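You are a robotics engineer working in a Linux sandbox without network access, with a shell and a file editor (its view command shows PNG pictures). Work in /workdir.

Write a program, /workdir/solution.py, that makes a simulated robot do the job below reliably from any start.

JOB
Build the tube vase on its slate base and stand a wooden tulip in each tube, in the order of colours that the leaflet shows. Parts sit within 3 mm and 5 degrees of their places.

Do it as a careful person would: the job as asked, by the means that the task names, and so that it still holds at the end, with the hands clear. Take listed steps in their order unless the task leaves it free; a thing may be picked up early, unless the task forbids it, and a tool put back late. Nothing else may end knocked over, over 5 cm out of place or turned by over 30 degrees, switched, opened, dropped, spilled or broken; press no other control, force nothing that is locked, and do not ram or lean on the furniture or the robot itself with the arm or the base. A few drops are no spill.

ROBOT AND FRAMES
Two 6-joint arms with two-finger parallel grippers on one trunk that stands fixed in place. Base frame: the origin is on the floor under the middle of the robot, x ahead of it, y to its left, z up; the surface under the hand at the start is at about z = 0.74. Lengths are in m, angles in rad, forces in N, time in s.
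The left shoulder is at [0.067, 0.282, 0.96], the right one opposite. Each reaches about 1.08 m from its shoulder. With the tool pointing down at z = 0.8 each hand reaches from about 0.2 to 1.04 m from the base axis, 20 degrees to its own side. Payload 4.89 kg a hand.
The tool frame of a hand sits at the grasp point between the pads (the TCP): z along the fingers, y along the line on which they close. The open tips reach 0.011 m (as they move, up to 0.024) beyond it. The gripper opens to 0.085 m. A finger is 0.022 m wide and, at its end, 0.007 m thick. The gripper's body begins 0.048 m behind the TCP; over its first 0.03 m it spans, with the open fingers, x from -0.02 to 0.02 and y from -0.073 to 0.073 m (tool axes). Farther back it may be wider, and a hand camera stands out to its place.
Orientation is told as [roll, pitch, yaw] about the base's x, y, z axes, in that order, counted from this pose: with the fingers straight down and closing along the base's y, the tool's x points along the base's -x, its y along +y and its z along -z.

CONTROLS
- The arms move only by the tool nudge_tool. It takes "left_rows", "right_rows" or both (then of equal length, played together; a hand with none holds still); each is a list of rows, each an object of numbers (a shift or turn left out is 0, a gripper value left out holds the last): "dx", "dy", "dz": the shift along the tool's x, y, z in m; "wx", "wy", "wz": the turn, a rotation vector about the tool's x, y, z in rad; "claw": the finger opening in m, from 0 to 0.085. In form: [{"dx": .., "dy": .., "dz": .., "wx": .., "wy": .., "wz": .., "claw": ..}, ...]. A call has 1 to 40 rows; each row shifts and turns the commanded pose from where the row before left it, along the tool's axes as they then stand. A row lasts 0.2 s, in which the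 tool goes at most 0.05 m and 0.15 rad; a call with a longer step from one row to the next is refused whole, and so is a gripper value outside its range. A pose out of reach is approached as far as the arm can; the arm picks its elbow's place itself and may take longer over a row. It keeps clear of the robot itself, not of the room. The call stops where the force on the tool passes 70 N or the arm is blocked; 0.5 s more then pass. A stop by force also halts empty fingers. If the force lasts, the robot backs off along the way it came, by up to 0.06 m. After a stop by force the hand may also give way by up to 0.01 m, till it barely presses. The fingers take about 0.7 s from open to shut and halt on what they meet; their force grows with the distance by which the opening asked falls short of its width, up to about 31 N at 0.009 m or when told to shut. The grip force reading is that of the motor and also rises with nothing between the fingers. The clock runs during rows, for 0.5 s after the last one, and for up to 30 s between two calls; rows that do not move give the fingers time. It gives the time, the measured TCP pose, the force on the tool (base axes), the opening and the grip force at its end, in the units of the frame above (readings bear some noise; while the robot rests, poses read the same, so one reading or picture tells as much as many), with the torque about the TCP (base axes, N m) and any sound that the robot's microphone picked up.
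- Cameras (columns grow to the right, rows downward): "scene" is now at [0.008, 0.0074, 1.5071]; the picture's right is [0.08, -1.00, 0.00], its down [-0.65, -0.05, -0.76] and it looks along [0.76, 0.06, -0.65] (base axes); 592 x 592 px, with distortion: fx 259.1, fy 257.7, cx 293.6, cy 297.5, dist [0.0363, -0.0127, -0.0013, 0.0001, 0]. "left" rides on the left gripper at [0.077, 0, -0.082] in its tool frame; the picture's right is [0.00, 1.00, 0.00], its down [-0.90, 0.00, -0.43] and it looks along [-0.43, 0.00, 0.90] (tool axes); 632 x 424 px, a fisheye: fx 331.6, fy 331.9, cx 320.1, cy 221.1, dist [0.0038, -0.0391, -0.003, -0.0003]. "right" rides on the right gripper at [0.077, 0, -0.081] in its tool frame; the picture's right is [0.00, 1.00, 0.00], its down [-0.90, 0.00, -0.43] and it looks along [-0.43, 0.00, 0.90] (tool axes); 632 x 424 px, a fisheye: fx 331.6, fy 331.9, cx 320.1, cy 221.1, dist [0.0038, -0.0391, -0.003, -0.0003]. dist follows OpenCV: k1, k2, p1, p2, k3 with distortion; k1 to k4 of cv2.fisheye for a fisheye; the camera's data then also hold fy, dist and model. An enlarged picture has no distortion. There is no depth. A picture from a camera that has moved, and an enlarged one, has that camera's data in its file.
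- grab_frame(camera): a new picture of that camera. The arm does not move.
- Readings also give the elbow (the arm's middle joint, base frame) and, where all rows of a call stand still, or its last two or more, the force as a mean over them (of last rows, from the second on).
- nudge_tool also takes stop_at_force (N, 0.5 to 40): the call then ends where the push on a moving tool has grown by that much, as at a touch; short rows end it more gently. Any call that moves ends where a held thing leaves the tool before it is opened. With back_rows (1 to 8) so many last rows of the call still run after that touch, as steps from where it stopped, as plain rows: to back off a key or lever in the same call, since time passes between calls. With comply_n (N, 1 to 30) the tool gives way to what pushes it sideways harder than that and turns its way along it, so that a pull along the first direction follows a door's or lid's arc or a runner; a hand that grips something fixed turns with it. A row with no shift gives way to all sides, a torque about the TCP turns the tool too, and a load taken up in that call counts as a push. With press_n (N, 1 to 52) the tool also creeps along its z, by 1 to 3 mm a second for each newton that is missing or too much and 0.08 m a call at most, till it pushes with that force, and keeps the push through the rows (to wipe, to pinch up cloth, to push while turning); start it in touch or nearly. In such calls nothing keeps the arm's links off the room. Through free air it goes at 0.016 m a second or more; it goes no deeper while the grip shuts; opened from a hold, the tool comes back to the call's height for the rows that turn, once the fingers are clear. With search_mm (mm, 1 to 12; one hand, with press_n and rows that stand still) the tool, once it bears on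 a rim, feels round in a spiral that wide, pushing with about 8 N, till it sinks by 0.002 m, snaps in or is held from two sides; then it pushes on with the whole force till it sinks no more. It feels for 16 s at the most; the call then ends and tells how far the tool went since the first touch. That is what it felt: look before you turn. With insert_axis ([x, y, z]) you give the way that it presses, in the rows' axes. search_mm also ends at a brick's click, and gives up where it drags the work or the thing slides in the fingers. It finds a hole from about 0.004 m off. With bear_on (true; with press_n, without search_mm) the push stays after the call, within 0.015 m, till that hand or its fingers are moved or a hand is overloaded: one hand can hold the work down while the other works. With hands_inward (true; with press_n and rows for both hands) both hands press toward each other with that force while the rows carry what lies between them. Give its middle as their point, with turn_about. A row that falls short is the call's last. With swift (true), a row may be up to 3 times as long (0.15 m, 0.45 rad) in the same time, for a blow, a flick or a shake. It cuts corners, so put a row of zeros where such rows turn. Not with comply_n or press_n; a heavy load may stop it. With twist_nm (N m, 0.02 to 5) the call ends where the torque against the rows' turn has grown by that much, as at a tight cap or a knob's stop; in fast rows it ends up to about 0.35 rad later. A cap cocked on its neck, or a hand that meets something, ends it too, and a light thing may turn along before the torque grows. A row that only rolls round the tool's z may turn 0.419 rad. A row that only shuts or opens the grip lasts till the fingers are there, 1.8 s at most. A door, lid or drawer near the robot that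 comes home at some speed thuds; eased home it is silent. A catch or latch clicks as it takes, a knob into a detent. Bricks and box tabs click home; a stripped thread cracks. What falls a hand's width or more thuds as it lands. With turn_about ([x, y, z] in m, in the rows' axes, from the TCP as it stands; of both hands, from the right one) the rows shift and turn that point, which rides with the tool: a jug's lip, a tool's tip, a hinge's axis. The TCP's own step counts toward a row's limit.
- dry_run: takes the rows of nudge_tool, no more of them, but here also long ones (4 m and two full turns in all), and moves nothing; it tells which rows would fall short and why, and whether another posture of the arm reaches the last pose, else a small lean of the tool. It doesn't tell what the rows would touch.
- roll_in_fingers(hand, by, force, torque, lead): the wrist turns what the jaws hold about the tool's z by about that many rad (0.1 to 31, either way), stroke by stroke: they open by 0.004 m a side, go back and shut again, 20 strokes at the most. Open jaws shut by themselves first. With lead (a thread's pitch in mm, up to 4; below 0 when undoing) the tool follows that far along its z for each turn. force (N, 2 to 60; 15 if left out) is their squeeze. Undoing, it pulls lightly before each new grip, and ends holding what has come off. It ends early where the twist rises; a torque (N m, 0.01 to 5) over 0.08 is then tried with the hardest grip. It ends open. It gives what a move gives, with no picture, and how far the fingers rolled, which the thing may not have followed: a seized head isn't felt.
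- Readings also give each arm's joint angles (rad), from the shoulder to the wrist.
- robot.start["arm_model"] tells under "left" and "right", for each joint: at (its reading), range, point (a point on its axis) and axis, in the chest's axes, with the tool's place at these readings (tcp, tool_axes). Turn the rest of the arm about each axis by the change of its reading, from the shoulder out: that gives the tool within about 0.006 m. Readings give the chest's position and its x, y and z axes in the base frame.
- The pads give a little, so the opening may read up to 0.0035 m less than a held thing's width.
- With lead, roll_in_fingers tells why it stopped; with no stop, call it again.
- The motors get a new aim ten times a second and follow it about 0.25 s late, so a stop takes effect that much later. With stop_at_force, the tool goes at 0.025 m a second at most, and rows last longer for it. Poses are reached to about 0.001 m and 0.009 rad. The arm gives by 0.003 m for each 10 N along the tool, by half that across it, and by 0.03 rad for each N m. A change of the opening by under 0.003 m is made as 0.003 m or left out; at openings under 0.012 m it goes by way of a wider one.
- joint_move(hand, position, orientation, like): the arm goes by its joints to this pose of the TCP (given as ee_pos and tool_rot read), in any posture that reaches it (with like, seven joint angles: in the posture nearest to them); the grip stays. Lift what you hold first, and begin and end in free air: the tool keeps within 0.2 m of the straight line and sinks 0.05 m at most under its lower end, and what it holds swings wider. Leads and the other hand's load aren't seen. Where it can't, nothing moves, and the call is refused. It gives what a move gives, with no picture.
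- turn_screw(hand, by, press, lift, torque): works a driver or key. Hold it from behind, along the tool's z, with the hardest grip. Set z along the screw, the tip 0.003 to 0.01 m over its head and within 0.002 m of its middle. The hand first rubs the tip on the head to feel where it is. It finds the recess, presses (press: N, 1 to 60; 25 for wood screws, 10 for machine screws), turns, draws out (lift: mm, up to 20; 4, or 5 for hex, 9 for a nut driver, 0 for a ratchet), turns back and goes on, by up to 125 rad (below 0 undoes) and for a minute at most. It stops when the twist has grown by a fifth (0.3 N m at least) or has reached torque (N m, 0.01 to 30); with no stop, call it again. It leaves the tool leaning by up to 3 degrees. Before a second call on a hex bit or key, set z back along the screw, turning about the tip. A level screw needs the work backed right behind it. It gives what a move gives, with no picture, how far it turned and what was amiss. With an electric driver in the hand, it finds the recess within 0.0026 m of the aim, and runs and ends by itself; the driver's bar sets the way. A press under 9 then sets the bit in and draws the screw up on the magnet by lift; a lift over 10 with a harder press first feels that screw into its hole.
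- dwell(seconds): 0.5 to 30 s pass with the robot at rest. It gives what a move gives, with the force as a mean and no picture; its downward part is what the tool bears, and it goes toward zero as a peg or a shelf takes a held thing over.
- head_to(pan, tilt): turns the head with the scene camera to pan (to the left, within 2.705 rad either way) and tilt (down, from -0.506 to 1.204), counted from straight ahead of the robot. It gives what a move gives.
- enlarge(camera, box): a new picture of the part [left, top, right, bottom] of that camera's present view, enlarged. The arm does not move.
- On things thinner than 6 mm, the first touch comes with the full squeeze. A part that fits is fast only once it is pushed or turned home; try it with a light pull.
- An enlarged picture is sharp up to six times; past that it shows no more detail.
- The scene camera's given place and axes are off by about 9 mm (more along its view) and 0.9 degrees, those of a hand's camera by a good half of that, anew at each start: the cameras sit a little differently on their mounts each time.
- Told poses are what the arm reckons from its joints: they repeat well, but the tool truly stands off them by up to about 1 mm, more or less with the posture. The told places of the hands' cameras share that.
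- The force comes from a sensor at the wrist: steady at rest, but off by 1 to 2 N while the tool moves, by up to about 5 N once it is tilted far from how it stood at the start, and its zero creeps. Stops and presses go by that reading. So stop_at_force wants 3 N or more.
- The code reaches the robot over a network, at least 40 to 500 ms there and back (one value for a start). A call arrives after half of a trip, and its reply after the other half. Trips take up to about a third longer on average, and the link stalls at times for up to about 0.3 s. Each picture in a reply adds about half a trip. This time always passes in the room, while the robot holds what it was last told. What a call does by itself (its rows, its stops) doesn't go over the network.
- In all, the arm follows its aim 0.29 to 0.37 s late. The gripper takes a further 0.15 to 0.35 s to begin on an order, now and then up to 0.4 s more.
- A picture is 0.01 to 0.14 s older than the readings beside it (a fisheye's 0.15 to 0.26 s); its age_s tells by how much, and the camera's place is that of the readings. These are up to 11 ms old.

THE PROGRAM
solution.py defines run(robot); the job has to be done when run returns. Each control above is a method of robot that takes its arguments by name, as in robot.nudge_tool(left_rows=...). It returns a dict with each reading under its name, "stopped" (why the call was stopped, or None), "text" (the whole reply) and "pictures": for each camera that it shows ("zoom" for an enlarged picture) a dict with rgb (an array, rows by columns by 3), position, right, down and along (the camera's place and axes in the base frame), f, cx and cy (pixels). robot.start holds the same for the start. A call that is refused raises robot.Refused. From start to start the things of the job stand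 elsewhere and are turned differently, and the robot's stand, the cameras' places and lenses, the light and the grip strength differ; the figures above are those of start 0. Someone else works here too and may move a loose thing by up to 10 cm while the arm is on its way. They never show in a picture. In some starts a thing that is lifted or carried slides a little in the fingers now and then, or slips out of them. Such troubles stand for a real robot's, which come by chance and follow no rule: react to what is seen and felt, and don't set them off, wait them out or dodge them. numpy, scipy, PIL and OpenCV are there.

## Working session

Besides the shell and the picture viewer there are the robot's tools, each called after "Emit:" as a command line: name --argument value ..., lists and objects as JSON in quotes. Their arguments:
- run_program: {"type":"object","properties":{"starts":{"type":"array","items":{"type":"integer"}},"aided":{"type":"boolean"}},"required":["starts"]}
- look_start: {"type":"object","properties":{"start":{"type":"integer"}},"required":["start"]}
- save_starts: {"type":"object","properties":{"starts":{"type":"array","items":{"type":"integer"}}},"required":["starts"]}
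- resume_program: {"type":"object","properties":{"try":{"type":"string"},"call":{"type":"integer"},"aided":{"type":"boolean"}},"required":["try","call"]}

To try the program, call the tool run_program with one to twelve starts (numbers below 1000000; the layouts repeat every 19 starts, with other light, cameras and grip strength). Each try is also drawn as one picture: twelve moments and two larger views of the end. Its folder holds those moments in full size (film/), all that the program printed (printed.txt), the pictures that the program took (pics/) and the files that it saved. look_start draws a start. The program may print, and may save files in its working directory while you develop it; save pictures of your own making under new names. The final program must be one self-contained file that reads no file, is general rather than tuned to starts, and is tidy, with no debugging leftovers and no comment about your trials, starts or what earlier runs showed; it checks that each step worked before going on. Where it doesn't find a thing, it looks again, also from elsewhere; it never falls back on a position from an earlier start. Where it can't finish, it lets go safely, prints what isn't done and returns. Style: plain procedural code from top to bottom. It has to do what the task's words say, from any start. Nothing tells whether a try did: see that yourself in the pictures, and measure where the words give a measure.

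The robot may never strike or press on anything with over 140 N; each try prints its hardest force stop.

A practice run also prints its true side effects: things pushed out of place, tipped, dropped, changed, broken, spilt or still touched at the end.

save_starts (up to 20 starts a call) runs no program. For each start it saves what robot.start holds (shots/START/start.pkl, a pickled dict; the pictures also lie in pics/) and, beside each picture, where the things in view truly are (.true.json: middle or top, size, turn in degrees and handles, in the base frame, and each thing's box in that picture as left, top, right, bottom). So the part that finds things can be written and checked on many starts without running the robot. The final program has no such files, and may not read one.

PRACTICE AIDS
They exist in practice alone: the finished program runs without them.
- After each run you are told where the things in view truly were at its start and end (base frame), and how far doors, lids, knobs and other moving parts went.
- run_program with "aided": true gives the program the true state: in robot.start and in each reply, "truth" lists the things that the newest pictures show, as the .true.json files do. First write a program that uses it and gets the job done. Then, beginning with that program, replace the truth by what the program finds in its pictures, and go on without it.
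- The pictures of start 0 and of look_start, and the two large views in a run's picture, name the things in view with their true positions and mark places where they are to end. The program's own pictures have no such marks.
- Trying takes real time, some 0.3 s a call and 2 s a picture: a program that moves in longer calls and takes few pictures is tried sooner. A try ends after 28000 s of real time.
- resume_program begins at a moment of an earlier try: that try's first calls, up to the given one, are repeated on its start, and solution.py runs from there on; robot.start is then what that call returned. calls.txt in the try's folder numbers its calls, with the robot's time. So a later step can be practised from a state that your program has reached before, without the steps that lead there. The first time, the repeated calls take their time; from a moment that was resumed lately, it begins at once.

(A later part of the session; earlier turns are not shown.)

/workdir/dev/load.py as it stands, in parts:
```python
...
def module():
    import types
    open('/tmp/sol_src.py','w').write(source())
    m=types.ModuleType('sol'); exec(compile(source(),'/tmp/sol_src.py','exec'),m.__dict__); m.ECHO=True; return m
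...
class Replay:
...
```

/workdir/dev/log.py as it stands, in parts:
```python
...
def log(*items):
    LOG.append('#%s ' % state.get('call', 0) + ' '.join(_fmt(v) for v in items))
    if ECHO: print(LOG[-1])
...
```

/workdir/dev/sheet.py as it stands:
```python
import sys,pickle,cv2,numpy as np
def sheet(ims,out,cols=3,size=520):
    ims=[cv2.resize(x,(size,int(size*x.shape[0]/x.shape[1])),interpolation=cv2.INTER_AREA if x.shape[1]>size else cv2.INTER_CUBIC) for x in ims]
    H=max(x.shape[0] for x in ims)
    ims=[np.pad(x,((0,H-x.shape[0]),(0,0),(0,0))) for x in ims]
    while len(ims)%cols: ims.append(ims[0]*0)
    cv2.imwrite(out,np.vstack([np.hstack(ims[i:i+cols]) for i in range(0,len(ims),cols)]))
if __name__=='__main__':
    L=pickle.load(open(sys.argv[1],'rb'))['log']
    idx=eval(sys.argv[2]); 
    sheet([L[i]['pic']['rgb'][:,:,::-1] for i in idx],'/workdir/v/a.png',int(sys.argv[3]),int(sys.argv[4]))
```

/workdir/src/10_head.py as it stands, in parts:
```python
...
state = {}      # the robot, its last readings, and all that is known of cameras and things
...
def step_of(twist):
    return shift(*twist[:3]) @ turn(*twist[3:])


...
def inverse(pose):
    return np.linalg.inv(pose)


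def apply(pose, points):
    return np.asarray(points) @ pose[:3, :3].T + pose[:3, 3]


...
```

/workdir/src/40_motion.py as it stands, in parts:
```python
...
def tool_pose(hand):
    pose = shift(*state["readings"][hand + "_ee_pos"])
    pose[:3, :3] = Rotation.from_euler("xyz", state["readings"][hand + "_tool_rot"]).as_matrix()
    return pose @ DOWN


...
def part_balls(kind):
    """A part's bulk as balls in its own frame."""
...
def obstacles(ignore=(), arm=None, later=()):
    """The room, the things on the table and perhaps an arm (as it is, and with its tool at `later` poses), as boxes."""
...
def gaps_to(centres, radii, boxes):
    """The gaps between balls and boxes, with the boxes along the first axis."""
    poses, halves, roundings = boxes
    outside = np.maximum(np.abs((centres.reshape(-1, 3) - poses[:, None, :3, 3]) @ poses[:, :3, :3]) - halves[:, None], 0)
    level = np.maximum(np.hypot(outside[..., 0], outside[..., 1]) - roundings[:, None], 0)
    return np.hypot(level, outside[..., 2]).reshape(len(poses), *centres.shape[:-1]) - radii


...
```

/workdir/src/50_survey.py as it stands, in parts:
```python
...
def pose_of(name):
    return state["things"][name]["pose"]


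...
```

```bash
cd /workdir && echo == 104; sed -n 100,122p runs/022_start104/log.txt | cut -c1-330; echo ...; sed -n 174,200p runs/022_start104/log.txt | cut -c1-330; echo == 106; sed -n 86,104p runs/022_start106/log.txt | cut -c1-330
```

```text
== 104
#167 hold wide rail [1.582 0.1411 -0.3078 1.794 -6.267 -0.4269] [0.7717 0.671] E(0.6 -1.0 1.2 tilt 0) E(0.5 0.6 0.6 tilt 0)
#167    there wide rail 0.1626 [0.28 0.3 0.3 0] [124 349 108 0]
   #168 t=296 left hand out of reach, approached as far as the arm can: row 3 (row 3: the arm would meet the other arm; short by 0.006 m and 0.0 rad)
#168 astray 0.01203 0.008882
#170   side [0.5971 0.168 1.333] 0.8115
#170 hold wide rail [0.1763 -0.5501 -0.1412 -0.5858 -1.678 0.2548] [0.7767 0.6754] E(-0.5 -0.1 0.3 tilt 1) E(0.1 0.0 0.1 tilt 1)
#170    there wide rail 0.1781 [0.3 0.3 0.3 0] [124 350 108 0]
   #171 t=298 left hand out of reach, approached as far as the arm can: row 1 (row 1: the arm would meet the other arm; short by 0.016 m and 0.0 rad)
#171 astray 0.0159 0.006562
#171 TROUBLE the left hand fell short of where it was sent
#175 rests [-2.4 1.1 1.4 1.9 2.6 2.9 3.1 3.3 3.3]
#175 plan 1.547 (wide rail left) ([0.2 0.0005 0] -1.568)
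#175 put down wide rail False [0.6578 0.0609 0.747] [0 0 1] ([0.0032 0.0008 0] -1.568) 0.045
#178 put [0.5432 -0.5071 -0.2958] [-2 1.1 3.2]
#184 spot slate [0.7199 -0.0323 0.2879 -0.0385 -0.0154 -0.3916] E(-0.3 -0.6 1.3 tilt 0)
#184    there vase 0.2319 [0.35 0.33 0.3 0] [1080 716 1071 0]
#187 seated first upright [-0.1718 -0.1159 0.5129] 0.1071 E(0.2 -0.4 2.3 tilt 0)
#187    there upright 0.2335 [0.37 0.36 0.28 0] [111 442 251 0]
#190 seated second upright [-0.1299 -0.0414 0.4776] 0.02976 E(-0.1 -0.8 2.3 tilt 0)
#190    there upright 0.1933 [0.3 0.32 0.27 0] [109 442 246 0]
#193 spot wide rail [0.797 1.144 0.1725 0.0098 0.0089 5.096] E(0.6 0.0 1.2 tilt 0)
#193    there wide rail 0.2116 [0.35 0.33 0.35 0] [317 714 338 0]
#196 spot narrow rail [-0.1072 -0.1937 0.1564 -0.0026 0.0075 0.5204] E(0.2 0.2 1.2 tilt 0)
...
#263    there wide rail 0.1606 [0.3 0.36 0.28 0] [78 337 82 0]
#263 misfit 1.049 4.538 0.001652
   #264 t=430 left hand out of reach, approached as far as the arm can: row 1, 2, 3, 4, 5 (row 1: the arm would meet the robot's body; short by 0.0 m and 0.0 rad)
#264 searched [0 0 0] [-0.4 -0.4 -0.9]
#265 lowered [0 0] [1.049 4.538 1.652] [0 -0.2 -0.8] False
#267   side [-0.3447 0.1988 0.6035] 0.7021
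#267 hold wide rail [0.0918 0.0359 -0.0265 0.3165 0.1044 0.1002] [0.8404 0.7308] E(0.3 0.6 0.9 tilt 0) E(0.3 0.7 0.9 tilt 0)
#267    there wide rail 0.1631 [0.31 0.36 0.28 0] [78 337 79 0]
#267 misfit 1.141 4.514 0.0015
#268 astray 0.009677 3.191e-18
#268 place 0.2899 ([-0.1977 0.0015 0] 1.519)
#268 TROUBLE the left hand has no free way to [0.743 0.112 0.949]
#272 rests [-2.7 1.1 1.4 1.9 2.5 3 3.2 3.3]
#272 plan 1.564 (wide rail left) ([0.2 0.0013 0] -1.564)
#272 put down wide rail False [0.6584 0.063 0.7472] [0 0 1] ([-0.1975 -0.0104 0] 1.579) 0.045
   #274 t=456 stopped in row 19 (left hand): force
#274 put [0.5789 -0.1401 -0.1657] [-0.9 0 1.2]
#280 spot slate [0.5018 -0.049 0.234 -0.0193 -0.016 -1.232] E(-0.2 -0.5 1.6 tilt 0)
#280    there vase 0.2361 [0.35 0.32 0.31 0] [1073 716 1071 0]
#283 seated first upright [-0.1503 -0.0384 0.4088] 0.06974 E(0.2 -0.3 2.5 tilt 0)
#283    there upright 0.2381 [0.37 0.37 0.28 0] [111 442 244 0]
#286 seated second upright [-0.1518 0.027 0.4936] 0.06219 E(-0.1 -0.7 2.6 tilt 0)
#286    there upright 0.1927 [0.29 0.32 0.26 0] [109 442 246 0]
#289 spot wide rail [0.6866 -0.7785 0.1456 0.0096 0.0114 3.932] E(0.1 0.2 1.3 tilt 0)
#289    there wide rail 0.2119 [0.36 0.33 0.34 0] [317 714 338 0]
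#292 spot narrow rail [0.0467 0.107 0.1112 0.0011 0.0045 -0.2851] E(0.2 0.3 1.3 tilt 0)
#292    there narrow rail 0.22 [0.34 0.35 0.37 0] [266 714 276 0]
== 106
#145 astray 0.003267 0.00842
#146 spot wide rail [-0.5344 1.092 0.0125 -0.0082 -0.0001 0.6081] E(-0.1 0.9 -0.8 tilt 0)
#146    there wide rail 0.2161 [0.34 0.39 0 0] [87 186 0 0]
#151 spot wide rail [0.2589 0.1813 0.0048 -0.0164 0.0003 -0.1705] E(0.1 1.0 -0.8 tilt 0)
#151    there wide rail 0.1934 [0.31 0.4 0 0] [87 173 0 0]
#157 gap 0.056 41.4 [-0.3 -0.4 0.9]
#161 hold wide rail [0.4819 0.5218 -0.4513 0.341 -2.166 0.0582] [1.412 1.228] E(-0.4 0.7 -1.2 tilt 0) E(0.1 0.2 -1.7 tilt 0)
#161    there wide rail 0.2652 [0.39 0.39 0.43 0] [303 494 131 0]
#161 place 0.2287 ([-0.1928 0.0069 0] -1.605)
#163 vase [-0.563 1.234 -0.0122 0.0012 0.0223 3.042] E(-0.2 0.7 -1.1 tilt 0)
#163    there vase -0.01475 [0.38 0.07 0.27 0] [107 49 153 0]
#163 TROUBLE the vase no longer stands as it did
#166 rests [-2.8 0.8 1 1.2 2 3.8]
#166 plan 0.9017 (wide rail right) ([0.2 -0.0025 0] 1.558)
#166 put down wide rail False [0.6101 -0.052 0.7452] [0 0 1] ([-0.1928 0.0027 0] -1.583) 0.045
#168 put [0.6358 0.6287 -0.4567] [-0.2 -1.2 5.7]
#174 spot slate [0.259 0.5388 0.0476 -0.0177 0.0369 0.882] E(0.6 0.0 -1.0 tilt 0)
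#174    there vase 0.2506 [0.34 0.33 0.32 0] [1032 722 1069 0]
#177 seated first upright [0.2456 -0.1587 0.3205] 0.1562 E(1.3 0.1 -0.2 tilt 0)
```

```bash
cd /workdir && for s in 101 102; do echo == $s; grep -E "^#[0-9]+ (hold|gap) " runs/022_start$s/log.txt | awk '{print}' | grep -E "gap|tulip" | cut -c1-170; done; cat runs/022_start101/printed.txt | tail -20
```

```text
== 101
#76 gap 0.012 43.7 [0.5 -1.6 1.8]
#115 gap 0.012 43.8 [-0.2 -0.3 1.4]
#154 gap 0.056 43.3 [-0.1 1.3 1.4]
#194 gap 0.042 43.5 [-2.6 0.5 0.9]
#234 gap 0.024 43.7 [1.2 -1.9 2.8]
#274 gap 0.024 43.8 [0.8 -1.4 3.1]
#314 gap 0.0236 43.6 [1.2 -1.6 2.8]
#354 gap 0.0232 43.6 [1.4 -1.7 2.5]
#394 gap 0.0236 44 [0.6 -1.2 3.1]
#434 gap 0.0076 43.9 [-0.3 1.4 -0.7]
#438 hold tulip 3 [1.008 -0.7552 1.585 -0.0106 1.787 3.362] [1.135 0.9866] E(-1.0 0.3 -2.8 tilt 90) E(-0.0 -0.5 -1.2 tilt 90)
#442 hold tulip 3 [0.7871 0.7383 -0.4761 -1.128 -4.518 -0.0067] [0.9804 0.8525] E(-0.7 -0.8 -0.6 tilt 0) E(0.4 -0.6 -1.1 tilt 0)
#446 hold tulip 3 [2.196 0.2955 3.296 0.8496 54.21 -0.0219] [0.5199 0.724] E(-0.1 1.0 -0.7 tilt 3) E(1.5 0.5 2.6 tilt 3)
#450 hold tulip 3 [-0.0462 -0.0903 0.2995 0.5012 -2.177 -0.0013] [0.8208 0.7137] E(1.3 -0.2 2.3 tilt 0) E(1.2 -0.2 2.6 tilt 0)
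#457 hold tulip 3 [-0.2717 0.0679 -0.9692 -0.4956 2.376 0.0043] [0.5685 0.4944] E(0.5 -0.0 2.6 tilt 0) E(0.3 0.2 1.6 tilt 0)
#476 gap 0.0076 43.5 [-0.6 1.3 0.2]
#480 hold tulip 4 [0.2716 -0.5924 1.446 0.0268 4.59 3.372] [1.037 0.902] E(-1.3 0.8 -2.1 tilt 90) E(-1.0 0.2 -0.6 tilt 90)
#484 hold tulip 4 [0.9153 0.4118 0.0331 -1.385 -3.123 0.0055] [0.7856 0.6831] E(-0.0 -0.0 -1.4 tilt 0) E(1.0 -0.1 -1.4 tilt 0)
#488 hold tulip 4 [-0.4452 0.3466 1.939 -0.2254 5.003 -0.0068] [0.7982 0.6941] E(0.7 0.5 -1.6 tilt 0) E(0.5 1.0 0.3 tilt 0)
#492 hold tulip 4 [1.088 -0.1783 0.3122 -0.5607 -4.161 -0.006] [0.7717 0.6711] E(1.0 0.7 0.9 tilt 0) E(1.8 -0.0 1.3 tilt 0)
#499 hold tulip 4 [-0.4116 0.7451 0.1808 -0.444 -0.2924 -0.0058] [0.4322 0.3758] E(0.8 -0.9 1.2 tilt 0) E(0.9 -0.1 1.3 tilt 0)
#518 gap 0.0076 43.6 [0.8 0.8 0]
#522 hold tulip 5 [0.6614 -1.024 1.689 -0.0068 1.168 1.906] [1.214 1.055] E(-1.3 0.7 -1.8 tilt 90) E(-0.7 -0.4 -0.1 tilt 90)
#526 hold tulip 5 [2.128 0.7535 2.314 -0.0876 2.353 0.005] [0.8342 0.7263] E(-0.9 -0.3 -1.2 tilt 0) E(1.3 -0.7 1.1 tilt 0)
#530 hold tulip 5 [0.028 0.0909 0.6964 -0.2771 -3.024 -0.0004] [0.7714 0.6708] E(1.4 -0.5 1.4 tilt 0) E(1.5 -0.4 2.1 tilt 0)
#537 hold tulip 5 [-0.2171 -0.2222 -0.1222 -0.4389 5.226 -0.0013] [0.4571 0.3975] E(1.3 0.2 2.1 tilt 0) E(0.9 0.1 1.9 tilt 0)
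#556 gap 0.008 44 [0.1 1.4 0.1]
#560 hold tulip 1 [2.843 -0.7348 -0.7602 -0.0424 -17.91 1.782] [1.001 0.8996] E(-1.3 1.1 -2.8 tilt 90) E(1.5 0.3 -3.7 tilt 90)
#564 hold tulip 1 [-8.768 -0.3878 18.43 0.5398 163.9 -0.0181] [-0.1636 -0.0897] E(-21.4 10.5 -14.6 tilt 92) E(-30.5 15.0 3.7 tilt 92)
#606 gap 0.008 43.3 [-1.3 2.2 -0.2]
#610 hold tulip 1 [0.6819 -0.2377 1.386 0.0054 2.998 1.521] [1.163 1.011] E(-1.3 -0.4 -2.1 tilt 90) E(-0.6 -0.7 -0.7 tilt 90)
#614 hold tulip 1 [0.6479 0.6767 -0.0916 0.6362 1.797 0.0014] [1.028 0.8935] E(-0.6 -1.0 -1.1 tilt 0) E(0.2 -0.7 -1.2 tilt 0)
#618 hold tulip 1 [-0.1561 0.0564 3.278 0.6398 -3.159 0.0028] [0.8264 0.7186] E(0.3 -0.6 -1.9 tilt 0) E(0.2 -0.4 1.4 tilt 0)
#622 hold tulip 1 [0.3802 0.1991 0.8833 -0.372 5.662 -0.0089] [0.8284 0.7203] E(0.6 -0.6 2.0 tilt 0) E(1.0 -0.6 2.9 tilt 0)
#629 hold tulip 1 [-0.0898 -0.4412 -1.991 -0.8846 1.744 0.0023] [0.494 0.4296] E(0.9 -0.3 3.2 tilt 0) E(0.6 -0.7 1.2 tilt 0)
#648 gap 0.0076 43.7 [-0.4 1.3 0.4]
#652 hold tulip 2 [0.2804 -0.661 1.404 0.0117 5.283 2.649] [1.312 1.141] E(-1.1 0.4 -3.0 tilt 91) E(-0.8 -0.3 -1.5 tilt 91)
#656 hold tulip 2 [0.9954 0.7882 -0.7735 0.9329 -3.388 0.0088] [0.9701 0.8436] E(-0.2 -0.3 -0.2 tilt 0) E(1.1 -0.1 -1.0 tilt 0)
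#660 hold tulip 2 [0.0353 0.2304 2.194 -1.16 -2.245 -0.0018] [0.7683 0.679] E(1.4 0.6 -1.1 tilt 0) E(1.5 0.8 1.1 tilt 0)
#664 hold tulip 2 [0.5087 -0.0194 0.3373 -1.165 -0.9761 -0.0047] [0.7988 0.6946] E(1.0 0.7 0.8 tilt 0) E(1.5 0.4 1.2 tilt 0)
#671 hold tulip 2 [-0.1771 -0.0099 0.332 -1.675 7.304 0.0126] [0.5625 0.4891] E(1.9 0.2 0.2 tilt 0) E(1.7 0.3 0.5 tilt 0)
== 102
#74 gap 0.012 30.3 [2.4 -1.2 0.6]
#113 gap 0.012 29.3 [0.6 -0.3 0.3]
#156 gap 0.056 29.4 [0 0.5 -0.6]
#195 gap 0.042 29.6 [-0.4 -0.6 -0.9]
#234 gap 0.0237 30.2 [-0.5 0.9 -1.7]
#274 gap 0.0237 29.8 [2.7 -0.8 0.7]
#314 gap 0.0232 30 [1.6 -0.9 0.7]
#354 gap 0.0232 29.8 [2.5 -0.7 0.4]
#394 gap 0.0239 29.7 [2.1 -0.8 0.6]
#434 gap 0.0076 29.6 [-0.4 0.1 -0.9]
#438 hold tulip 4 [1.005 -0.3385 -0.2499 0.0388 21.98 1.418] [1.132 0.9598] E(0.1 1.1 -1.6 tilt 91) E(1.1 0.8 -1.6 tilt 91)
#442 hold tulip 4 [-10 0.9529 28.36 0.7115 226.1 -0.2219] [0.0062 0.1657] E(0.5 -0.5 0.3 tilt 35) E(-11.1 2.8 28.5 tilt 35)
#499 gap 0.0076 29.6 [0.2 0.4 -0.7]
#503 hold tulip 4 [0.7586 -0.6317 0.0447 0.0166 18.53 1.145] [1.091 0.9489] E(0.3 1.0 -1.5 tilt 90) E(1.1 0.4 -1.3 tilt 90)
#507 hold tulip 4 [0.5429 0.7272 -1.288 -0.7 -22.72 -0.0046] [0.9092 0.7923] E(1.7 0.4 0.8 tilt 1) E(2.6 0.9 -0.4 tilt 1)
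#511 hold tulip 4 [1.675 -0.0641 4.977 -0.1282 -0.6739 0.0027] [0.6756 0.6339] E(1.7 0.2 -0.7 tilt 0) E(3.4 -0.2 4.3 tilt 0)
#515 hold tulip 4 [-0.6432 0.1013 -1.253 -0.0308 1.397 0.0022] [0.6846 0.5953] E(3.1 -0.3 4.3 tilt 0) E(2.5 -0.0 3.1 tilt 0)
#521 hold tulip 4 [-1.327 -0.1089 -0.807 -0.2826 8.335 0.0005] [0.5298 0.4607] E(3.1 0.8 3.0 tilt 0) E(1.7 0.9 2.1 tilt 0)
#540 gap 0.0076 30.2 [0 0.1 -0.5]
#544 hold tulip 3 [2.073 -0.3891 0.4323 -0.0013 -3.489 -0.4204] [1.026 0.8808] E(-0.3 0.6 -1.4 tilt 90) E(1.8 0.4 -1.0 tilt 90)
#548 hold tulip 3 [1.037 1.142 -2.859 -1.137 4.227 0.0117] [0.8843 0.769] E(0.5 -0.7 1.9 tilt 0) E(1.9 -0.2 -1.0 tilt 0)
#552 hold tulip 3 [0.8206 -0.282 2.485 0.2214 -4.646 -0.0037] [0.6997 0.6545] E(1.9 0.1 -0.8 tilt 0) E(2.6 -0.5 1.7 tilt 0)
#556 hold tulip 3 [-0.0121 0.4086 0.2828 0.1126 5.317 0.0081] [0.716 0.6226] E(2.8 -0.7 1.4 tilt 0) E(2.9 -0.3 1.6 tilt 0)
#563 hold tulip 3 [-1.411 -0.7047 -2.326 -0.3349 4.82 -0.0043] [0.4614 0.4012] E(3.4 0.7 2.4 tilt 0) E(1.8 0.7 0.1 tilt 0)
#582 gap 0.008 29.4 [-0.5 0.3 -0.2]
#586 hold tulip 5 [1.033 -0.8923 1.086 0.022 5.002 2.878] [0.9891 0.8601] E(0.4 0.9 -1.4 tilt 90) E(1.5 0.1 -0.3 tilt 90)
#590 hold tulip 5 [9.657 -0.0589 -7.333 -0.0308 217.1 0.0061] [0.0311 0.1582] E(-3.4 2.4 1.1 tilt 65) E(3.5 -1.1 -6.1 tilt 65)
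#632 gap 0.0076 29.5 [-0.4 0.1 -1.3]
#636 hold tulip 5 [-1.14 -0.2671 0.1391 0.0123 13.35 1.052] [1.021 0.8879] E(2.4 1.0 -0.8 tilt 90) E(1.3 0.6 -0.5 tilt 90)
#640 hold tulip 5 [1.074 0.063 -1.247 -0.7686 -22.16 -0.0106] [0.8529 0.7417] E(0.6 1.0 1.2 tilt 1) E(1.9 1.1 -0.0 tilt 1)
#644 hold tulip 5 [-0.2111 0.5337 0.1933 0.3155 4.402 0.0051] [0.6815 0.5926] E(2.3 0.5 -0.3 tilt 1) E(2.0 1.0 -0.1 tilt 1)
#648 hold tulip 5 [-0.2406 -0.2908 2.561 0.1161 7.314 -0.0061] [0.743 0.6461] E(1.8 1.0 -0.3 tilt 0) E(1.5 0.7 2.2 tilt 0)
#655 hold tulip 5 [-0.763 0.1095 -0.6337 -0.1595 3.519 0.001] [0.5768 0.5015] E(2.0 0.6 2.6 tilt 0) E(1.2 0.6 1.9 tilt 0)
#674 gap 0.0076 29.7 [-0.3 0 -0.7]
#678 hold tulip 2 [3.479 0.0782 0.0071 -0.0067 -10.71 0.1364] [1.13 0.9817] E(-0.3 0.8 -0.9 tilt 90) E(3.1 1.2 -1.0 tilt 90)
#682 hold tulip 2 [0.6842 0.2318 -2.773 1.286 8.73 -0.0043] [0.9112 0.7924] E(1.5 0.7 3.4 tilt 1) E(2.2 0.8 0.6 tilt 1)
#686 hold tulip 2 [1.089 0.1694 2.341 0.8981 0.091 0.012] [0.6093 0.5299] E(1.3 0.6 0.4 tilt 1) E(2.4 0.6 2.7 tilt 1)
#690 hold tulip 2 [0.1189 -0.0335 0.2581 0.338 1.289 0.0026] [0.6432 0.5593] E(3.2 0.9 2.7 tilt 1) E(3.3 0.8 3.0 tilt 1)
#696 hold tulip 2 [-2.26 -0.2275 -0.1557 -0.2207 -4.005 -0.0032] [0.4236 0.3684] E(2.7 0.3 2.9 tilt 0) E(0.4 0.5 2.8 tilt 0)
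#715 gap 0.0076 30 [-0.7 1 -1.2]
#719 hold tulip 1 [1.716 -0.2151 0.1879 -0.001 -3.898 -0.2729] [1.159 1.007] E(0.4 1.2 -0.9 tilt 90) E(2.1 1.1 -0.8 tilt 90)
#723 hold tulip 1 [0.225 0.5867 -1.756 1.509 4.539 -0.0105] [0.9163 0.7968] E(1.4 -0.4 1.5 tilt 1) E(1.9 0.0 -0.2 tilt 1)
#727 hold tulip 1 [0.1737 0.2143 3.732 1.179 12.08 -0.0164] [0.7004 0.609] E(1.5 -0.1 0.3 tilt 1) E(1.6 0.1 4.0 tilt 1)
#731 hold tulip 1 [0.7119 -0.2275 0.5202 0.3257 -12.24 -0.0012] [0.6772 0.5888] E(1.6 0.2 3.4 tilt 1) E(2.2 -0.3 3.9 tilt 1)
#738 hold tulip 1 [-2.206 -0.1943 -1.158 -0.2278 -5.346 0.0018] [0.4698 0.4085] E(2.0 -0.1 4.3 tilt 0) E(-0.1 0.7 3.2 tilt 0)
Trouble: the tulip 1 does not lie in the fingers as it should.
The vase is built and the tulips stand in the leaflet's order.
```

```bash
cd /workdir && cat dev/load.py dev/show3.py dev/g4.py; sed -n 555,570p runs/022_start101/calls.txt | cut -c1-200
```

```text
import glob,os,sys,pickle,json,cv2,numpy as np
def source(): return ''.join(open(f).read() for f in sorted(glob.glob('/workdir/src/*.py'))+['/workdir/dev/log.py'])
def module():
    import types
    open('/tmp/sol_src.py','w').write(source())
    m=types.ModuleType('sol'); exec(compile(source(),'/tmp/sol_src.py','exec'),m.__dict__); m.ECHO=True; return m
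def prep(m,pic,cam,cover=None):
    pic.update(camera=cam,told=m.told_pose(pic),cover=cover or [])
    pic['image']=cv2.GaussianBlur(pic['rgb'].astype(np.float32),(0,0),0.7); return pic
def draw(m,pic,items,scale=1,cover=()):
    im=cv2.resize(pic['rgb'][:,:,::-1].copy(),None,fx=scale,fy=scale,interpolation=cv2.INTER_CUBIC)
    for kind,pose in items:
        P,_=m.visible_edges(pic,kind,pose,cover)
        for u,v in (m.to_pixels(pic,P)+0.5)*scale-0.5: cv2.circle(im,(int(u*16),int(v*16)),10,(255,0,255),-1,cv2.LINE_AA,4)
    return im
def fat(r):
    r=dict(r); r['pictures']={k:{a:(cv2.imdecode(b,1) if a=='rgb' else b) for a,b in v.items()} for k,v in r.get('pictures',{}).items()}; return r
class End(BaseException): pass
class Replay:
    class Refused(Exception): pass
    def __init__(s,run,stop=None):
        s.log=pickle.load(open(f'/workdir/runs/{run}/rec.pkl','rb')); s.start=fat(s.log[0][2]); s.i=0; s.stop=stop
    def __getattr__(s,name):
        def call(**kw):
            s.i+=1
            if s.i>=len(s.log) or s.log[s.i][0]!=name or (s.stop and s.i>=s.stop): raise End(f'call {s.i}: {name}')
            return fat(s.log[s.i][2])
        return call
def pictures(m,run,limit=9999,only=None):
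    """all enlarged pictures of a run, prepared as photograph() does, with the call number"""
    rp=Replay(run); m.begin(rp); out=[]
    for i,(name,kw,r) in enumerate(rp.log):
        if 'left_ee_pos' in r: m.state['readings']=r
        if i>limit: break
        if name=="enlarge" and (only is None or i in only):
            p=prep(m,fat(r)['pictures']['zoom'],kw['camera'],m.covering_boxes(kw['camera'])); p['call']=i; p['truth']=r.get('truth')
            if kw['camera']!='scene': p['tool']=p['told']@m.inverse(m.state['mount'][kw['camera']]); p['gap']=m.finger_gap(kw['camera'])
            out.append(p)
    return out
# show3.py RUN "[calls]" cols size : pictures straight from the recording (works for resumed runs too)
from load import *
from sheet import sheet
log=pickle.load(open(f'/workdir/runs/{sys.argv[1]}/rec.pkl','rb')); ims=[]
for c in eval(sys.argv[2]):
    r=fat(log[c][2])['pictures']
    if 'zoom' not in r: continue
    im=r['zoom']['rgb'][:,:,::-1].copy(); cv2.putText(im,'%d %s'%(c,log[c][1]['camera'][0]),(5,25),0,0.8,(0,255,255),2); ims.append(im)
sheet(ims,'../v/a.png',int(sys.argv[3]),int(sys.argv[4]))
# clearance of swung tulips on the carry, from snapshots
from load import *
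import multiprocessing as mp
def go(f):
    m=module(); m.ECHO=False; m.state.update(pickle.load(open(f,'rb'))); S=m.state; S.setdefault('tried',[])
    st=m.open_steps()
    if not st or st[0][1]!='tulip': return ''
    _,kind,place=st[0]; out=[]
    poses={h:m.lookout(h) for h in m.HANDS}; gap={'left':0.0077,'right':0.085}
    m.tool_pose=lambda h:poses[h]; m.finger_gap=lambda h:gap[h]
    vase=[np.array(c) for c in zip(*m.boxes_of(['slate',*[n for n in S['places'] if m.kind_of(n)!='tulip']]))]; load=m.part_balls('tulip')
    for name in [n for n in m.TULIPS if n not in S['places']][:5]:
        S['held']={'left':None,'right':None}
        plan=m.best_plan([name],m.seat_of(place))
        if plan is None: out.append(name+' NOPLAN'); continue
        _,hand,at,_=plan; P=m.pose_of(name); poses[hand]=S['aim'][hand]=m.raised(P@at,0.045); S['held'][hand]=(name,m.inverse(at)); m.note(name,'tulip',None)
        way=[poses[hand]]
        def mv(h,stops,gap=None,pace=1): way.extend(stops); poses[h]=S['aim'][h]=stops[-1]
        m.move=mv; m.measure_hold=lambda h:None
        cost,spin,_=m.best_place(hand,'tulip',at,m.seat_of(place),m.obstacles()); goal=m.over_seat(hand,place,spin,0.045)
        m.stand_up(hand,goal); n=len(way); first=m.way_through(way) if n>1 else np.array(way)
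        g=min(m.gaps_to(m.apply(T@m.swung(hand,sw)@m.shift(z=sl),load[:,:3]),load[:,3],vase).min() for T in first for sw in (0,.4,.8,1.3) for sl in (0,.07))
        m.travel(hand,goal)
        out.append('%s y%.2f n%d/%d back %.2f gap %.0f'%(hand[0],P[1,3],n,len(way),way[0][0,3]-way[n-1][0,3],g*1000)); m.note(name,'tulip',P); poses[hand]=m.lookout(hand)
    return f.split('/')[-2]+' '+' | '.join(out)
if __name__=='__main__':
    cv2.setNumThreads(1)
    F=[f for r in sys.argv[1:] for f in sorted(glob.glob(f'/workdir/runs/{r}/snap_*.pkl'))]
    for o in mp.Pool(2).map(go,F,1):
        if o: print(o)
555 916.5 s nudge_tool
556 918.4 s nudge_tool
557 920.2 s nudge_tool
558 920.3 s enlarge
559 920.5 s enlarge
560 920.7 s enlarge
561 928.3 s nudge_tool
562 928.4 s enlarge
563 928.6 s enlarge
564 928.8 s enlarge
565 929.7 s enlarge
566 929.9 s enlarge
567 930.2 s enlarge
568 934.5 s dwell
569 935.8 s nudge_tool
570 937.6 s nudge_tool
```

```bash
cd /workdir/dev && python show3.py 022_start101 "[558,559,560,562,563,564,565,566,567]" 3 520
```

```text
(no output)
```

View /workdir/v/a.png

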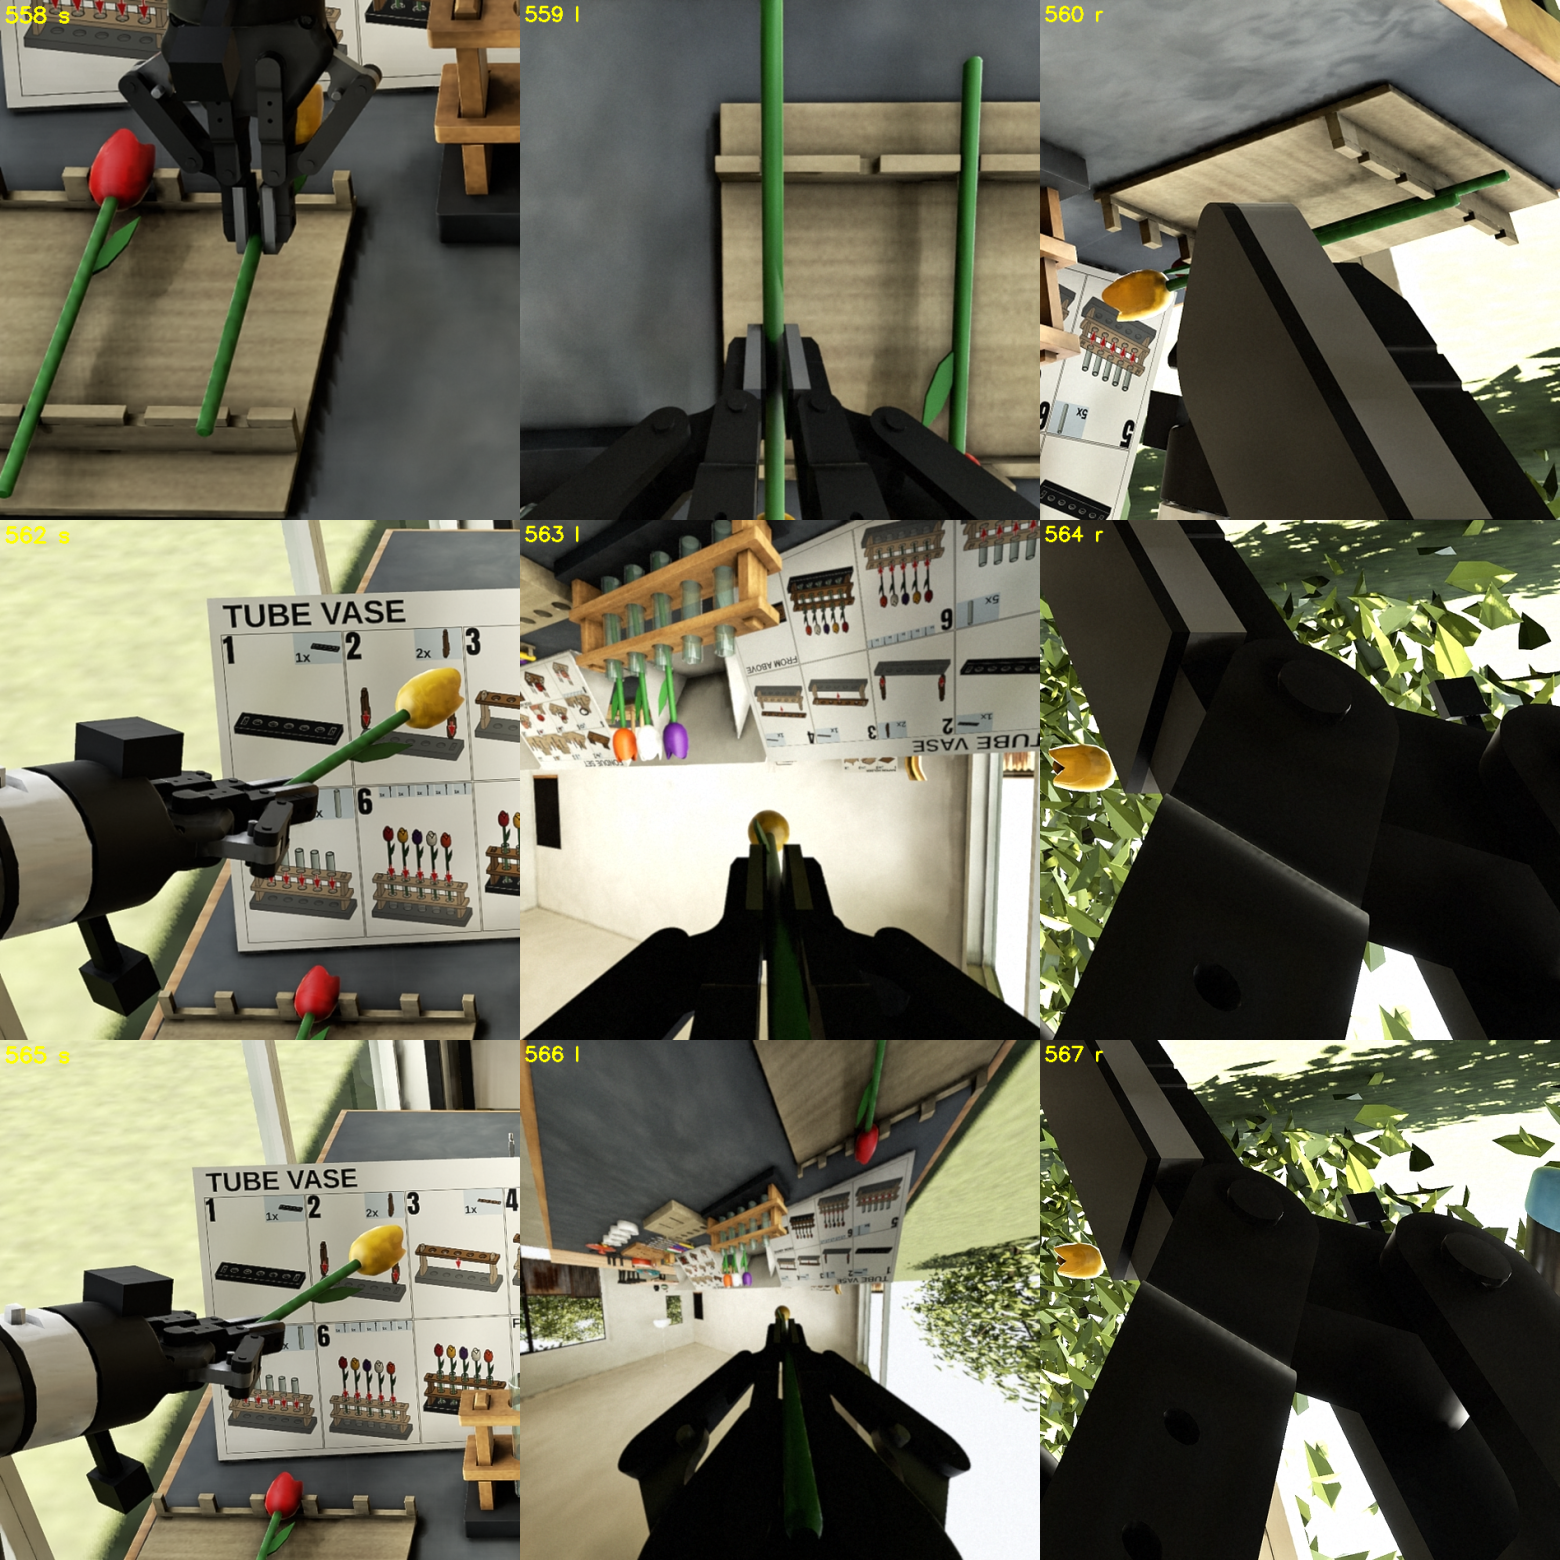

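```bash
cd /workdir/dev && cat > g7.py <<'E'
# commanded path of the held tulip in the stand-up move: lowest foot height and speeds
from load import *
import re
m=module(); m.ECHO=False
for run in sys.argv[1:]:
    rp=Replay(run); L=open(f'/workdir/runs/{run}/log.txt').read().split('\n')
    holds=[(int(l[1:].split()[0]),l) for l in L if re.match(r'#\d+ hold tulip',l)]
    gaps=[int(l[1:].split()[0]) for l in L if re.match(r'#\d+ gap 0.00',l)]
    snaps=sorted(int(f.split('_')[-1][:-4]) for f in glob.glob(f'/workdir/runs/{run}/snap_*.pkl'))
    for g in gaps:
        hs=[h for h in holds if h[0]>g][:2]
        if len(hs)<2: continue
        s=max(x for x in snaps if x<g); m.state.clear(); m.state.update(pickle.load(open(f'/workdir/runs/{run}/snap_{s}.pkl','rb')))
        name=' '.join(hs[0][1].split()[2:4])
        m.state['readings']=rp.log[g][2]; hand='left' if rp.log[g][2]['left_finger_gap']<0.02 else 'right'
        hold=m.inverse(m.tool_pose(hand))@m.pose_of(name); boxes=m.obstacles([name]); load=m.part_balls('tulip')
        m.state['readings']=rp.log[g+1][2]; T=m.tool_pose(hand); P=[T]; calls=[]
        for c in range(hs[0][0]+1,hs[1][0]):
            if rp.log[c][0]=='nudge_tool' and hand+'_rows' in rp.log[c][1]:
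                calls.append((c,len(rp.log[c][1][hand+'_rows']),round(rp.log[c][2]['time_s']-rp.log[c-1][2].get('time_s',0),1)))
                for r in rp.log[c][1][hand+'_rows']:
                    T=T@m.step_of([r.get(k,0) for k in ('dx','dy','dz','wx','wy','wz')]); P.append(T)
        G=[m.gaps_to(m.apply(T@hold,load[:,:3]),load[:,3],boxes).min() for T in P]
        print(run,g,name,calls,'min gap %.0f at %d/%d'%(min(G)*1000,np.argmin(G),len(G)),'dz %.3f'%(P[-1][2,3]-P[0][2,3]),'swing',hs[1][1].split('[')[1].split()[4])
E
OMP_NUM_THREADS=1 timeout 570 python g7.py 022_start101 022_start102 022_start103 022_start104 022_start105 022_start106
```

```text
022_start101 434 tulip 3 [(439, 29, 724.6)] min gap 33 at 0/30 dz 0.253 swing -4.518
022_start101 476 tulip 4 [(481, 29, 794.5)] min gap 34 at 0/30 dz 0.253 swing -3.123
022_start101 518 tulip 5 [(523, 31, 864.2)] min gap 20 at 30/32 dz 0.252 swing 2.353
022_start101 556 tulip 1 [(561, 29, 928.3)] min gap 34 at 0/30 dz 0.251 swing 163.9
022_start101 606 tulip 1 [(611, 28, 994.8)] min gap 34 at 0/29 dz 0.252 swing 1.797
022_start101 648 tulip 2 [(653, 29, 1064.1)] min gap 34 at 0/30 dz 0.249 swing -3.388
022_start102 434 tulip 4 [(439, 27, 690.6)] min gap 33 at 0/28 dz 0.249 swing 226.1
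022_start102 499 tulip 4 [(504, 29, 758.7)] min gap 33 at 0/30 dz 0.248 swing -22.72
022_start102 540 tulip 3 [(545, 30, 826.4)] min gap 34 at 0/31 dz 0.250 swing 4.227
022_start102 582 tulip 5 [(587, 32, 895.9)] min gap 35 at 0/33 dz 0.252 swing 217.1
022_start102 632 tulip 5 [(637, 25, 962.3)] min gap 35 at 0/26 dz 0.248 swing -22.16
022_start102 674 tulip 2 [(679, 27, 1029.6)] min gap 36 at 0/28 dz 0.246 swing 8.73
022_start102 715 tulip 1 [(720, 30, 1097.7)] min gap 36 at 0/31 dz 0.248 swing 4.539
022_start103 431 tulip 4 [(436, 25, 888.0)] min gap 34 at 0/26 dz 0.252 swing -4.514
022_start103 473 tulip 1 [(478, 28, 974.6)] min gap 33 at 0/29 dz 0.253 swing 4.029
022_start103 515 tulip 2 [(520, 30, 1061.7)] min gap 22 at 23/31 dz 0.254 swing 13.71
022_start103 553 tulip 5 [(558, 25, 1140.5)] min gap 27 at 0/26 dz 0.248 swing -4.873
022_start103 595 tulip 3 [(600, 28, 1226.3)] min gap 36 at 0/29 dz 0.248 swing 6.091
022_start104 614 tulip 5 [(619, 28, 966.3)] min gap 33 at 0/29 dz 0.246 swing -7.837
022_start104 656 tulip 3 [(661, 28, 1035.2)] min gap 33 at 0/29 dz 0.248 swing 15.3
022_start104 698 tulip 4 [(703, 30, 1105.8)] min gap 37 at 0/31 dz 0.248 swing 5.496
022_start104 740 tulip 2 [(745, 28, 1176.0)] min gap 36 at 0/29 dz 0.246 swing -1.986
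022_start104 782 tulip 1 [(787, 31, 1245.8)] min gap 37 at 0/32 dz 0.245 swing -6.254
022_start105 504 tulip 4 [(509, 28, 811.6)] min gap 34 at 0/29 dz 0.245 swing -4.591
022_start105 546 tulip 2 [(551, 28, 881.2)] min gap 34 at 0/29 dz 0.247 swing 2.427
022_start105 588 tulip 3 [(593, 30, 952.0)] min gap 35 at 0/31 dz 0.248 swing 2.361
022_start105 630 tulip 1 [(635, 27, 1019.1), (637, 3, 1.4), (638, 5, 1.8), (639, 16, 4.0), (660, 11, 1043.6), (662, 11, 1047.2), (665, 15, 1081.7), (668, 15, 1086.2), (671, 17, 1092.5), (673, 6, 1094.9), (674, 2, 1.2), (675, 2, 1.1), (676, 2, 1.2), (678, 2, 1100.0), (679, 2, 1.2), (680, 2, 1.2), (681, 2, 1.2), (682, 9, 2.6), (683, 3, 1.8), (684, 5, 1.8)] min gap 36 at 0/158 dz 0.231 swing 7.855
022_start105 683 tulip 1 [(688, 28, 1118.1)] min gap 35 at 0/29 dz 0.242 swing -0.6587
022_start105 725 tulip 5 [(730, 31, 1189.8)] min gap 21 at 30/32 dz 0.246 swing 12.14
022_start106 505 tulip 4 [(510, 28, 858.8)] min gap 34 at 0/29 dz 0.246 swing -3.509
022_start106 547 tulip 2 [(552, 30, 934.1)] min gap 31 at 0/31 dz 0.251 swing -6.831
022_start106 585 tulip 5 [(590, 33, 1006.4)] min gap 22 at 32/34 dz 0.253 swing 16.53
022_start106 623 tulip 1 [(628, 28, 1077.1)] min gap 29 at 0/29 dz 0.251 swing -4.929
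022_start106 662 tulip 3 [(667, 31, 1150.2)] min gap 34 at 0/32 dz 0.247 swing -5.836
```

```bash
cd /workdir && cat > dev/h1.py <<'E'
# large changes of the hold, per run
import sys,re,glob,numpy as np
for d in sorted(x for r in sys.argv[1:] for x in glob.glob('/workdir/runs/%s*'%r)):
    out=[]; n=0
    try: L=open(d+'/log.txt').read().split('\n')
    except: continue
    for l in L:
        k=re.match(r'#(\d+) (hold|far hold) ([a-z0-9 ]*?) ?\[([^\]]*)\]',l)
        if k:
            v=np.array(k[4].split(),float); n+=1
            if np.linalg.norm(v[:3])>5.2 or abs(v[4])>40: out.append('%s %s(%.0f,%.0f,%.0fmrad)'%(k[1],(k[3] or 'far')[:7],v[0],v[2],v[4]))
        if 'left the tool' in l and 'TROUBLE' in l: out.append(l.split()[0]+' OUT')
    g=[float(l.split()[3]) for l in L if re.match(r'#\d+ gap',l)]
    print(d.split('/')[-1],'grip %.0f'%(np.median(g) if g else 0),n,' '.join(out))
E
python dev/h1.py 017 018 019 022
```

```text
017_start61 grip 21 0 
017_start62 grip 44 0 
017_start64 grip 20 0 
017_start65 grip 38 0 
017_start67 grip 35 0 
017_start68 grip 37 0 
017_start69 grip 42 0 
017_start70 grip 22 0 
017_start71 grip 33 0 
017_start73 grip 34 0 
017_start74 grip 41 0 
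017_start75 grip 33 0 
018_start0 grip 31 44 189 narrow (1,-6,9mrad) 515 tulip 3(8,17,-259mrad) 520 tulip 3(7,-6,-192mrad) 529 tulip 3(-3,-28,12mrad) 561 tulip 1(0,6,36mrad)
018_start39 grip 36 28 196 wide ra(-4,5,-298mrad) 204 wide ra(-2,-4,-148mrad) 221 wide ra(-3,0,-300mrad)
018_start44 grip 40 43 
018_start80 grip 39 42 
019_start0 grip 31 52 #235 OUT #389 OUT #498 OUT 612 tube 5(-0,-1,-61mrad) 767 far(47,23,1364mrad)
019_start39 grip 36 57 
019_start44 grip 40 56 
019_start83 grip 33 56 
022_start101 grip 44 63 446 tulip 3(2,3,54mrad) 564 tulip 1(-9,18,164mrad) 567 far(33,6,1588mrad)
022_start102 grip 30 68 442 tulip 4(-10,28,226mrad) 445 far(7,-1,588mrad) 511 tulip 4(2,5,-1mrad) 590 tulip 5(10,-7,217mrad) 593 far(15,-6,1123mrad)
022_start103 grip 23 60 
022_start104 grip 35 71 
022_start105 grip 32 61 91 second (3,-25,16mrad) #276 OUT #635 OUT
022_start106 grip 42 62 
```

```bash
cd /workdir && for d in runs/017_start*; do echo $d $(grep -c TROUBLE $d/log.txt) $(grep TROUBLE $d/log.txt | cut -c1-70 | tr '\n' ';'); done; grep -m3 "hold" runs/017_start61/log.txt | cut -c1-200; ls runs/022_start102; python - <<'E'
import pickle,numpy as np
for run,cs in (('022_start101',[557,561]),('022_start102',[435,439,583,587,500,504,541,545])):
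    L=pickle.load(open(f'/workdir/runs/{run}/rec.pkl','rb'))
    for c in cs:
        r=L[c][2]; rows=L[c][1]['left_rows']
        print(run,c,r['time_s'],r['left_finger_gap'],r['left_grip_force'],r['left_wrist_force'],r['left_moment'],r['left_joint angles'], 'max step %.3f %.3f'%(max(np.linalg.norm([x.get(k,0) for k in('dx','dy','dz')]) for x in rows),max(np.linalg.norm([x.get(k,0) for k in('wx','wy','wz')]) for x in rows)))
E
```

```text
runs/017_start61 0
runs/017_start62 0
runs/017_start64 0
runs/017_start65 0
runs/017_start67 0
runs/017_start68 0
runs/017_start69 0
runs/017_start70 0
runs/017_start71 0
runs/017_start73 0
runs/017_start74 0
runs/017_start75 0
calls.txt
film
film.png
log.txt
pics
printed.txt
rec.pkl
snap_142.pkl
snap_181.pkl
snap_220.pkl
snap_260.pkl
snap_300.pkl
snap_340.pkl
snap_380.pkl
snap_420.pkl
snap_486.pkl
snap_526.pkl
snap_568.pkl
snap_61.pkl
snap_619.pkl
snap_660.pkl
snap_701.pkl
snap_99.pkl
solution.py
state.pkl
022_start101 557 920.2 0.008 44.0 [0.1, 1.0, -0.9] [-0.13, 0.03, -0.01] [0.08, 0.92, 0.0, 0.988, 1.539, 1.55, 0.052] max step 0.016 0.000
022_start101 561 928.3 0.008 44.0 [-1.2, -1.7, -0.7] [-0.03, -0.16, 0.26] [-0.183, 0.206, 0.0, 2.224, 3.522, 0.944, -0.302] max step 0.015 0.093
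022_start102 435 683.0 0.0076 29.7 [-0.7, 0.5, -1.3] [-0.06, -0.04, 0.04] [-0.169, 0.852, 0.0, 1.122, 1.747, 1.59, -0.082] max step 0.016 0.000
022_start102 439 690.6 0.008 29.0 [-1.4, 2.4, -5.1] [-0.28, -0.66, -0.38] [-0.087, 0.419, 0.0, 2.105, 3.883, 1.295, -0.059] max step 0.018 0.099
022_start102 583 887.4 0.008 29.8 [-0.5, 0.5, -1.1] [0.0, 0.0, 0.03] [-0.15, 0.965, 0.0, 0.918, 1.511, 1.841, 0.045] max step 0.016 0.000
022_start102 587 895.9 0.008 29.8 [-1.3, 2.8, -5.0] [-0.48, -0.6, -0.35] [-0.319, 0.302, 0.0, 2.096, 3.485, 0.857, -0.337] max step 0.015 0.091
022_start102 500 750.8 0.0076 30.1 [-0.4, 0.1, -1.5] [0.03, 0.01, 0.01] [-0.087, 0.878, 0.0, 1.091, 1.733, 1.826, 0.072] max step 0.016 0.000
022_start102 504 758.7 0.0076 29.7 [-1.2, 3.8, -4.7] [-0.32, -0.6, -0.59] [-0.077, 0.421, 0.0, 2.098, 3.873, 1.302, -0.058] max step 0.017 0.095
022_start102 541 818.4 0.0076 29.5 [-0.3, 0.1, -1.7] [0.0, 0.04, 0.01] [-0.047, 0.991, 0.0, 0.846, 1.47, 1.55, 0.042] max step 0.016 0.000
022_start102 545 826.4 0.0076 29.8 [-0.9, 3.2, -3.8] [-0.44, -0.44, -0.43] [-0.33, 0.272, 0.0, 2.14, 3.482, 0.845, -0.347] max step 0.015 0.091
```

```bash
cd /workdir && python - <<'E'
import re,glob,numpy as np
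for s in (101,102,103,104,105,106):
    out=[]
    for l in open(f'runs/022_start{s}/log.txt'):
        k=re.match(r'#(\d+) hold ([a-z0-9 ]*?) ?\[([^\]]*)\].*?E\(([^t]*)tilt.*E\(([^t]*)tilt',l)
        if k and 'tulip' not in k[2]:
            v=np.array(k[3].split(),float)
            if np.linalg.norm(v[:3])>2 or abs(v[4])>15: out.append('%s %s(%.1f,%.1f,%.0f)'%(k[1],k[2][:6],v[0],v[2],v[4]))
    print(s,' '.join(out))
E
grep -h "hold" runs/017_start61/log.txt | head -3; head -c 600 runs/017_start61/log.txt; sed -n 1,400p runs/017_start61/log.txt | awk '{print $2}' | sort | uniq -c | sort -rn | head
```

```text
101 238 tube 2(-2.5,1.7,-8) 278 tube 3(-2.0,1.0,-1) 318 tube 1(-2.7,1.8,-2) 358 tube 4(-2.0,1.6,-1) 398 tube 5(-1.7,1.6,3)
102 205 narrow(1.1,-5.0,7) 278 tube 4(-2.7,1.3,-9) 358 tube 2(-1.6,1.3,-2) 398 tube 5(-2.0,1.7,-2)
103 78 second(1.8,-1.7,4) 82 second(-2.0,1.5,-1) 234 tube 1(-2.0,1.0,-8) 331 tube 5(0.2,0.3,16)
104 346 wide r(2.2,-0.8,-7) 435 tube 4(0.1,0.0,15) 458 tube 5(-1.3,1.6,-1) 498 tube 2(-2.6,1.0,-10) 555 tube 3(0.6,0.2,18)
105 82 second(1.8,-1.5,4) 86 second(-1.9,0.6,8) 91 second(3.0,-25.5,16) 121 first (1.6,-2.2,1) 205 narrow(0.7,-4.3,3) 348 tube 3(1.8,1.1,13) 352 tube 3(-2.0,-0.6,-11) 388 tube 1(2.3,0.2,14) 432 tube 5(2.0,-0.4,10)
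106 79 second(2.0,-1.5,1) 83 second(-3.0,1.3,2) 99 second(-0.5,1.1,20) 122 first (1.7,-1.2,1)
#5 flat (wide rail narrow rail slate block) [0.5199 0.5717 0.2855 0.4245]
#5 flat (wide rail slate block) [0.5199 0.2855 0.4461]
#5 flat (slate block) [0.5089 0.4562]
#5 flat (block) [0.4562]
#35 calibration 51 51 0.7395 [[0.0014 0.0035 -0.0046 -0.0022 0.0032 0.0002] [0.0009 0.0043 0.0009 -0.0027 -0.0011 0.0001]]
#38 MARK before
#40 upright [0.7328 -0.2562 0.7723] [-0.0005 -0.0011 0.003] 0.8988
#42 upright [0.7328 -0.3361 0.7722] [0 -0.0011 0.0011] 0.8972
#42 MARK tubes
#48 tube [0.9584 -0.0745] 0.7233 0.6828
#51 tube [0.9165 -0.3909] 0.5457 0.6372
#54 tube [0.6485 -0.2764] 0.5378 0.7568
#57 t      6 spot
      5 tulip
      5 tube
      5 MARK
      4 flat
      3 plan
      3 gap
      3 T
      2 upright
      1 strip
```

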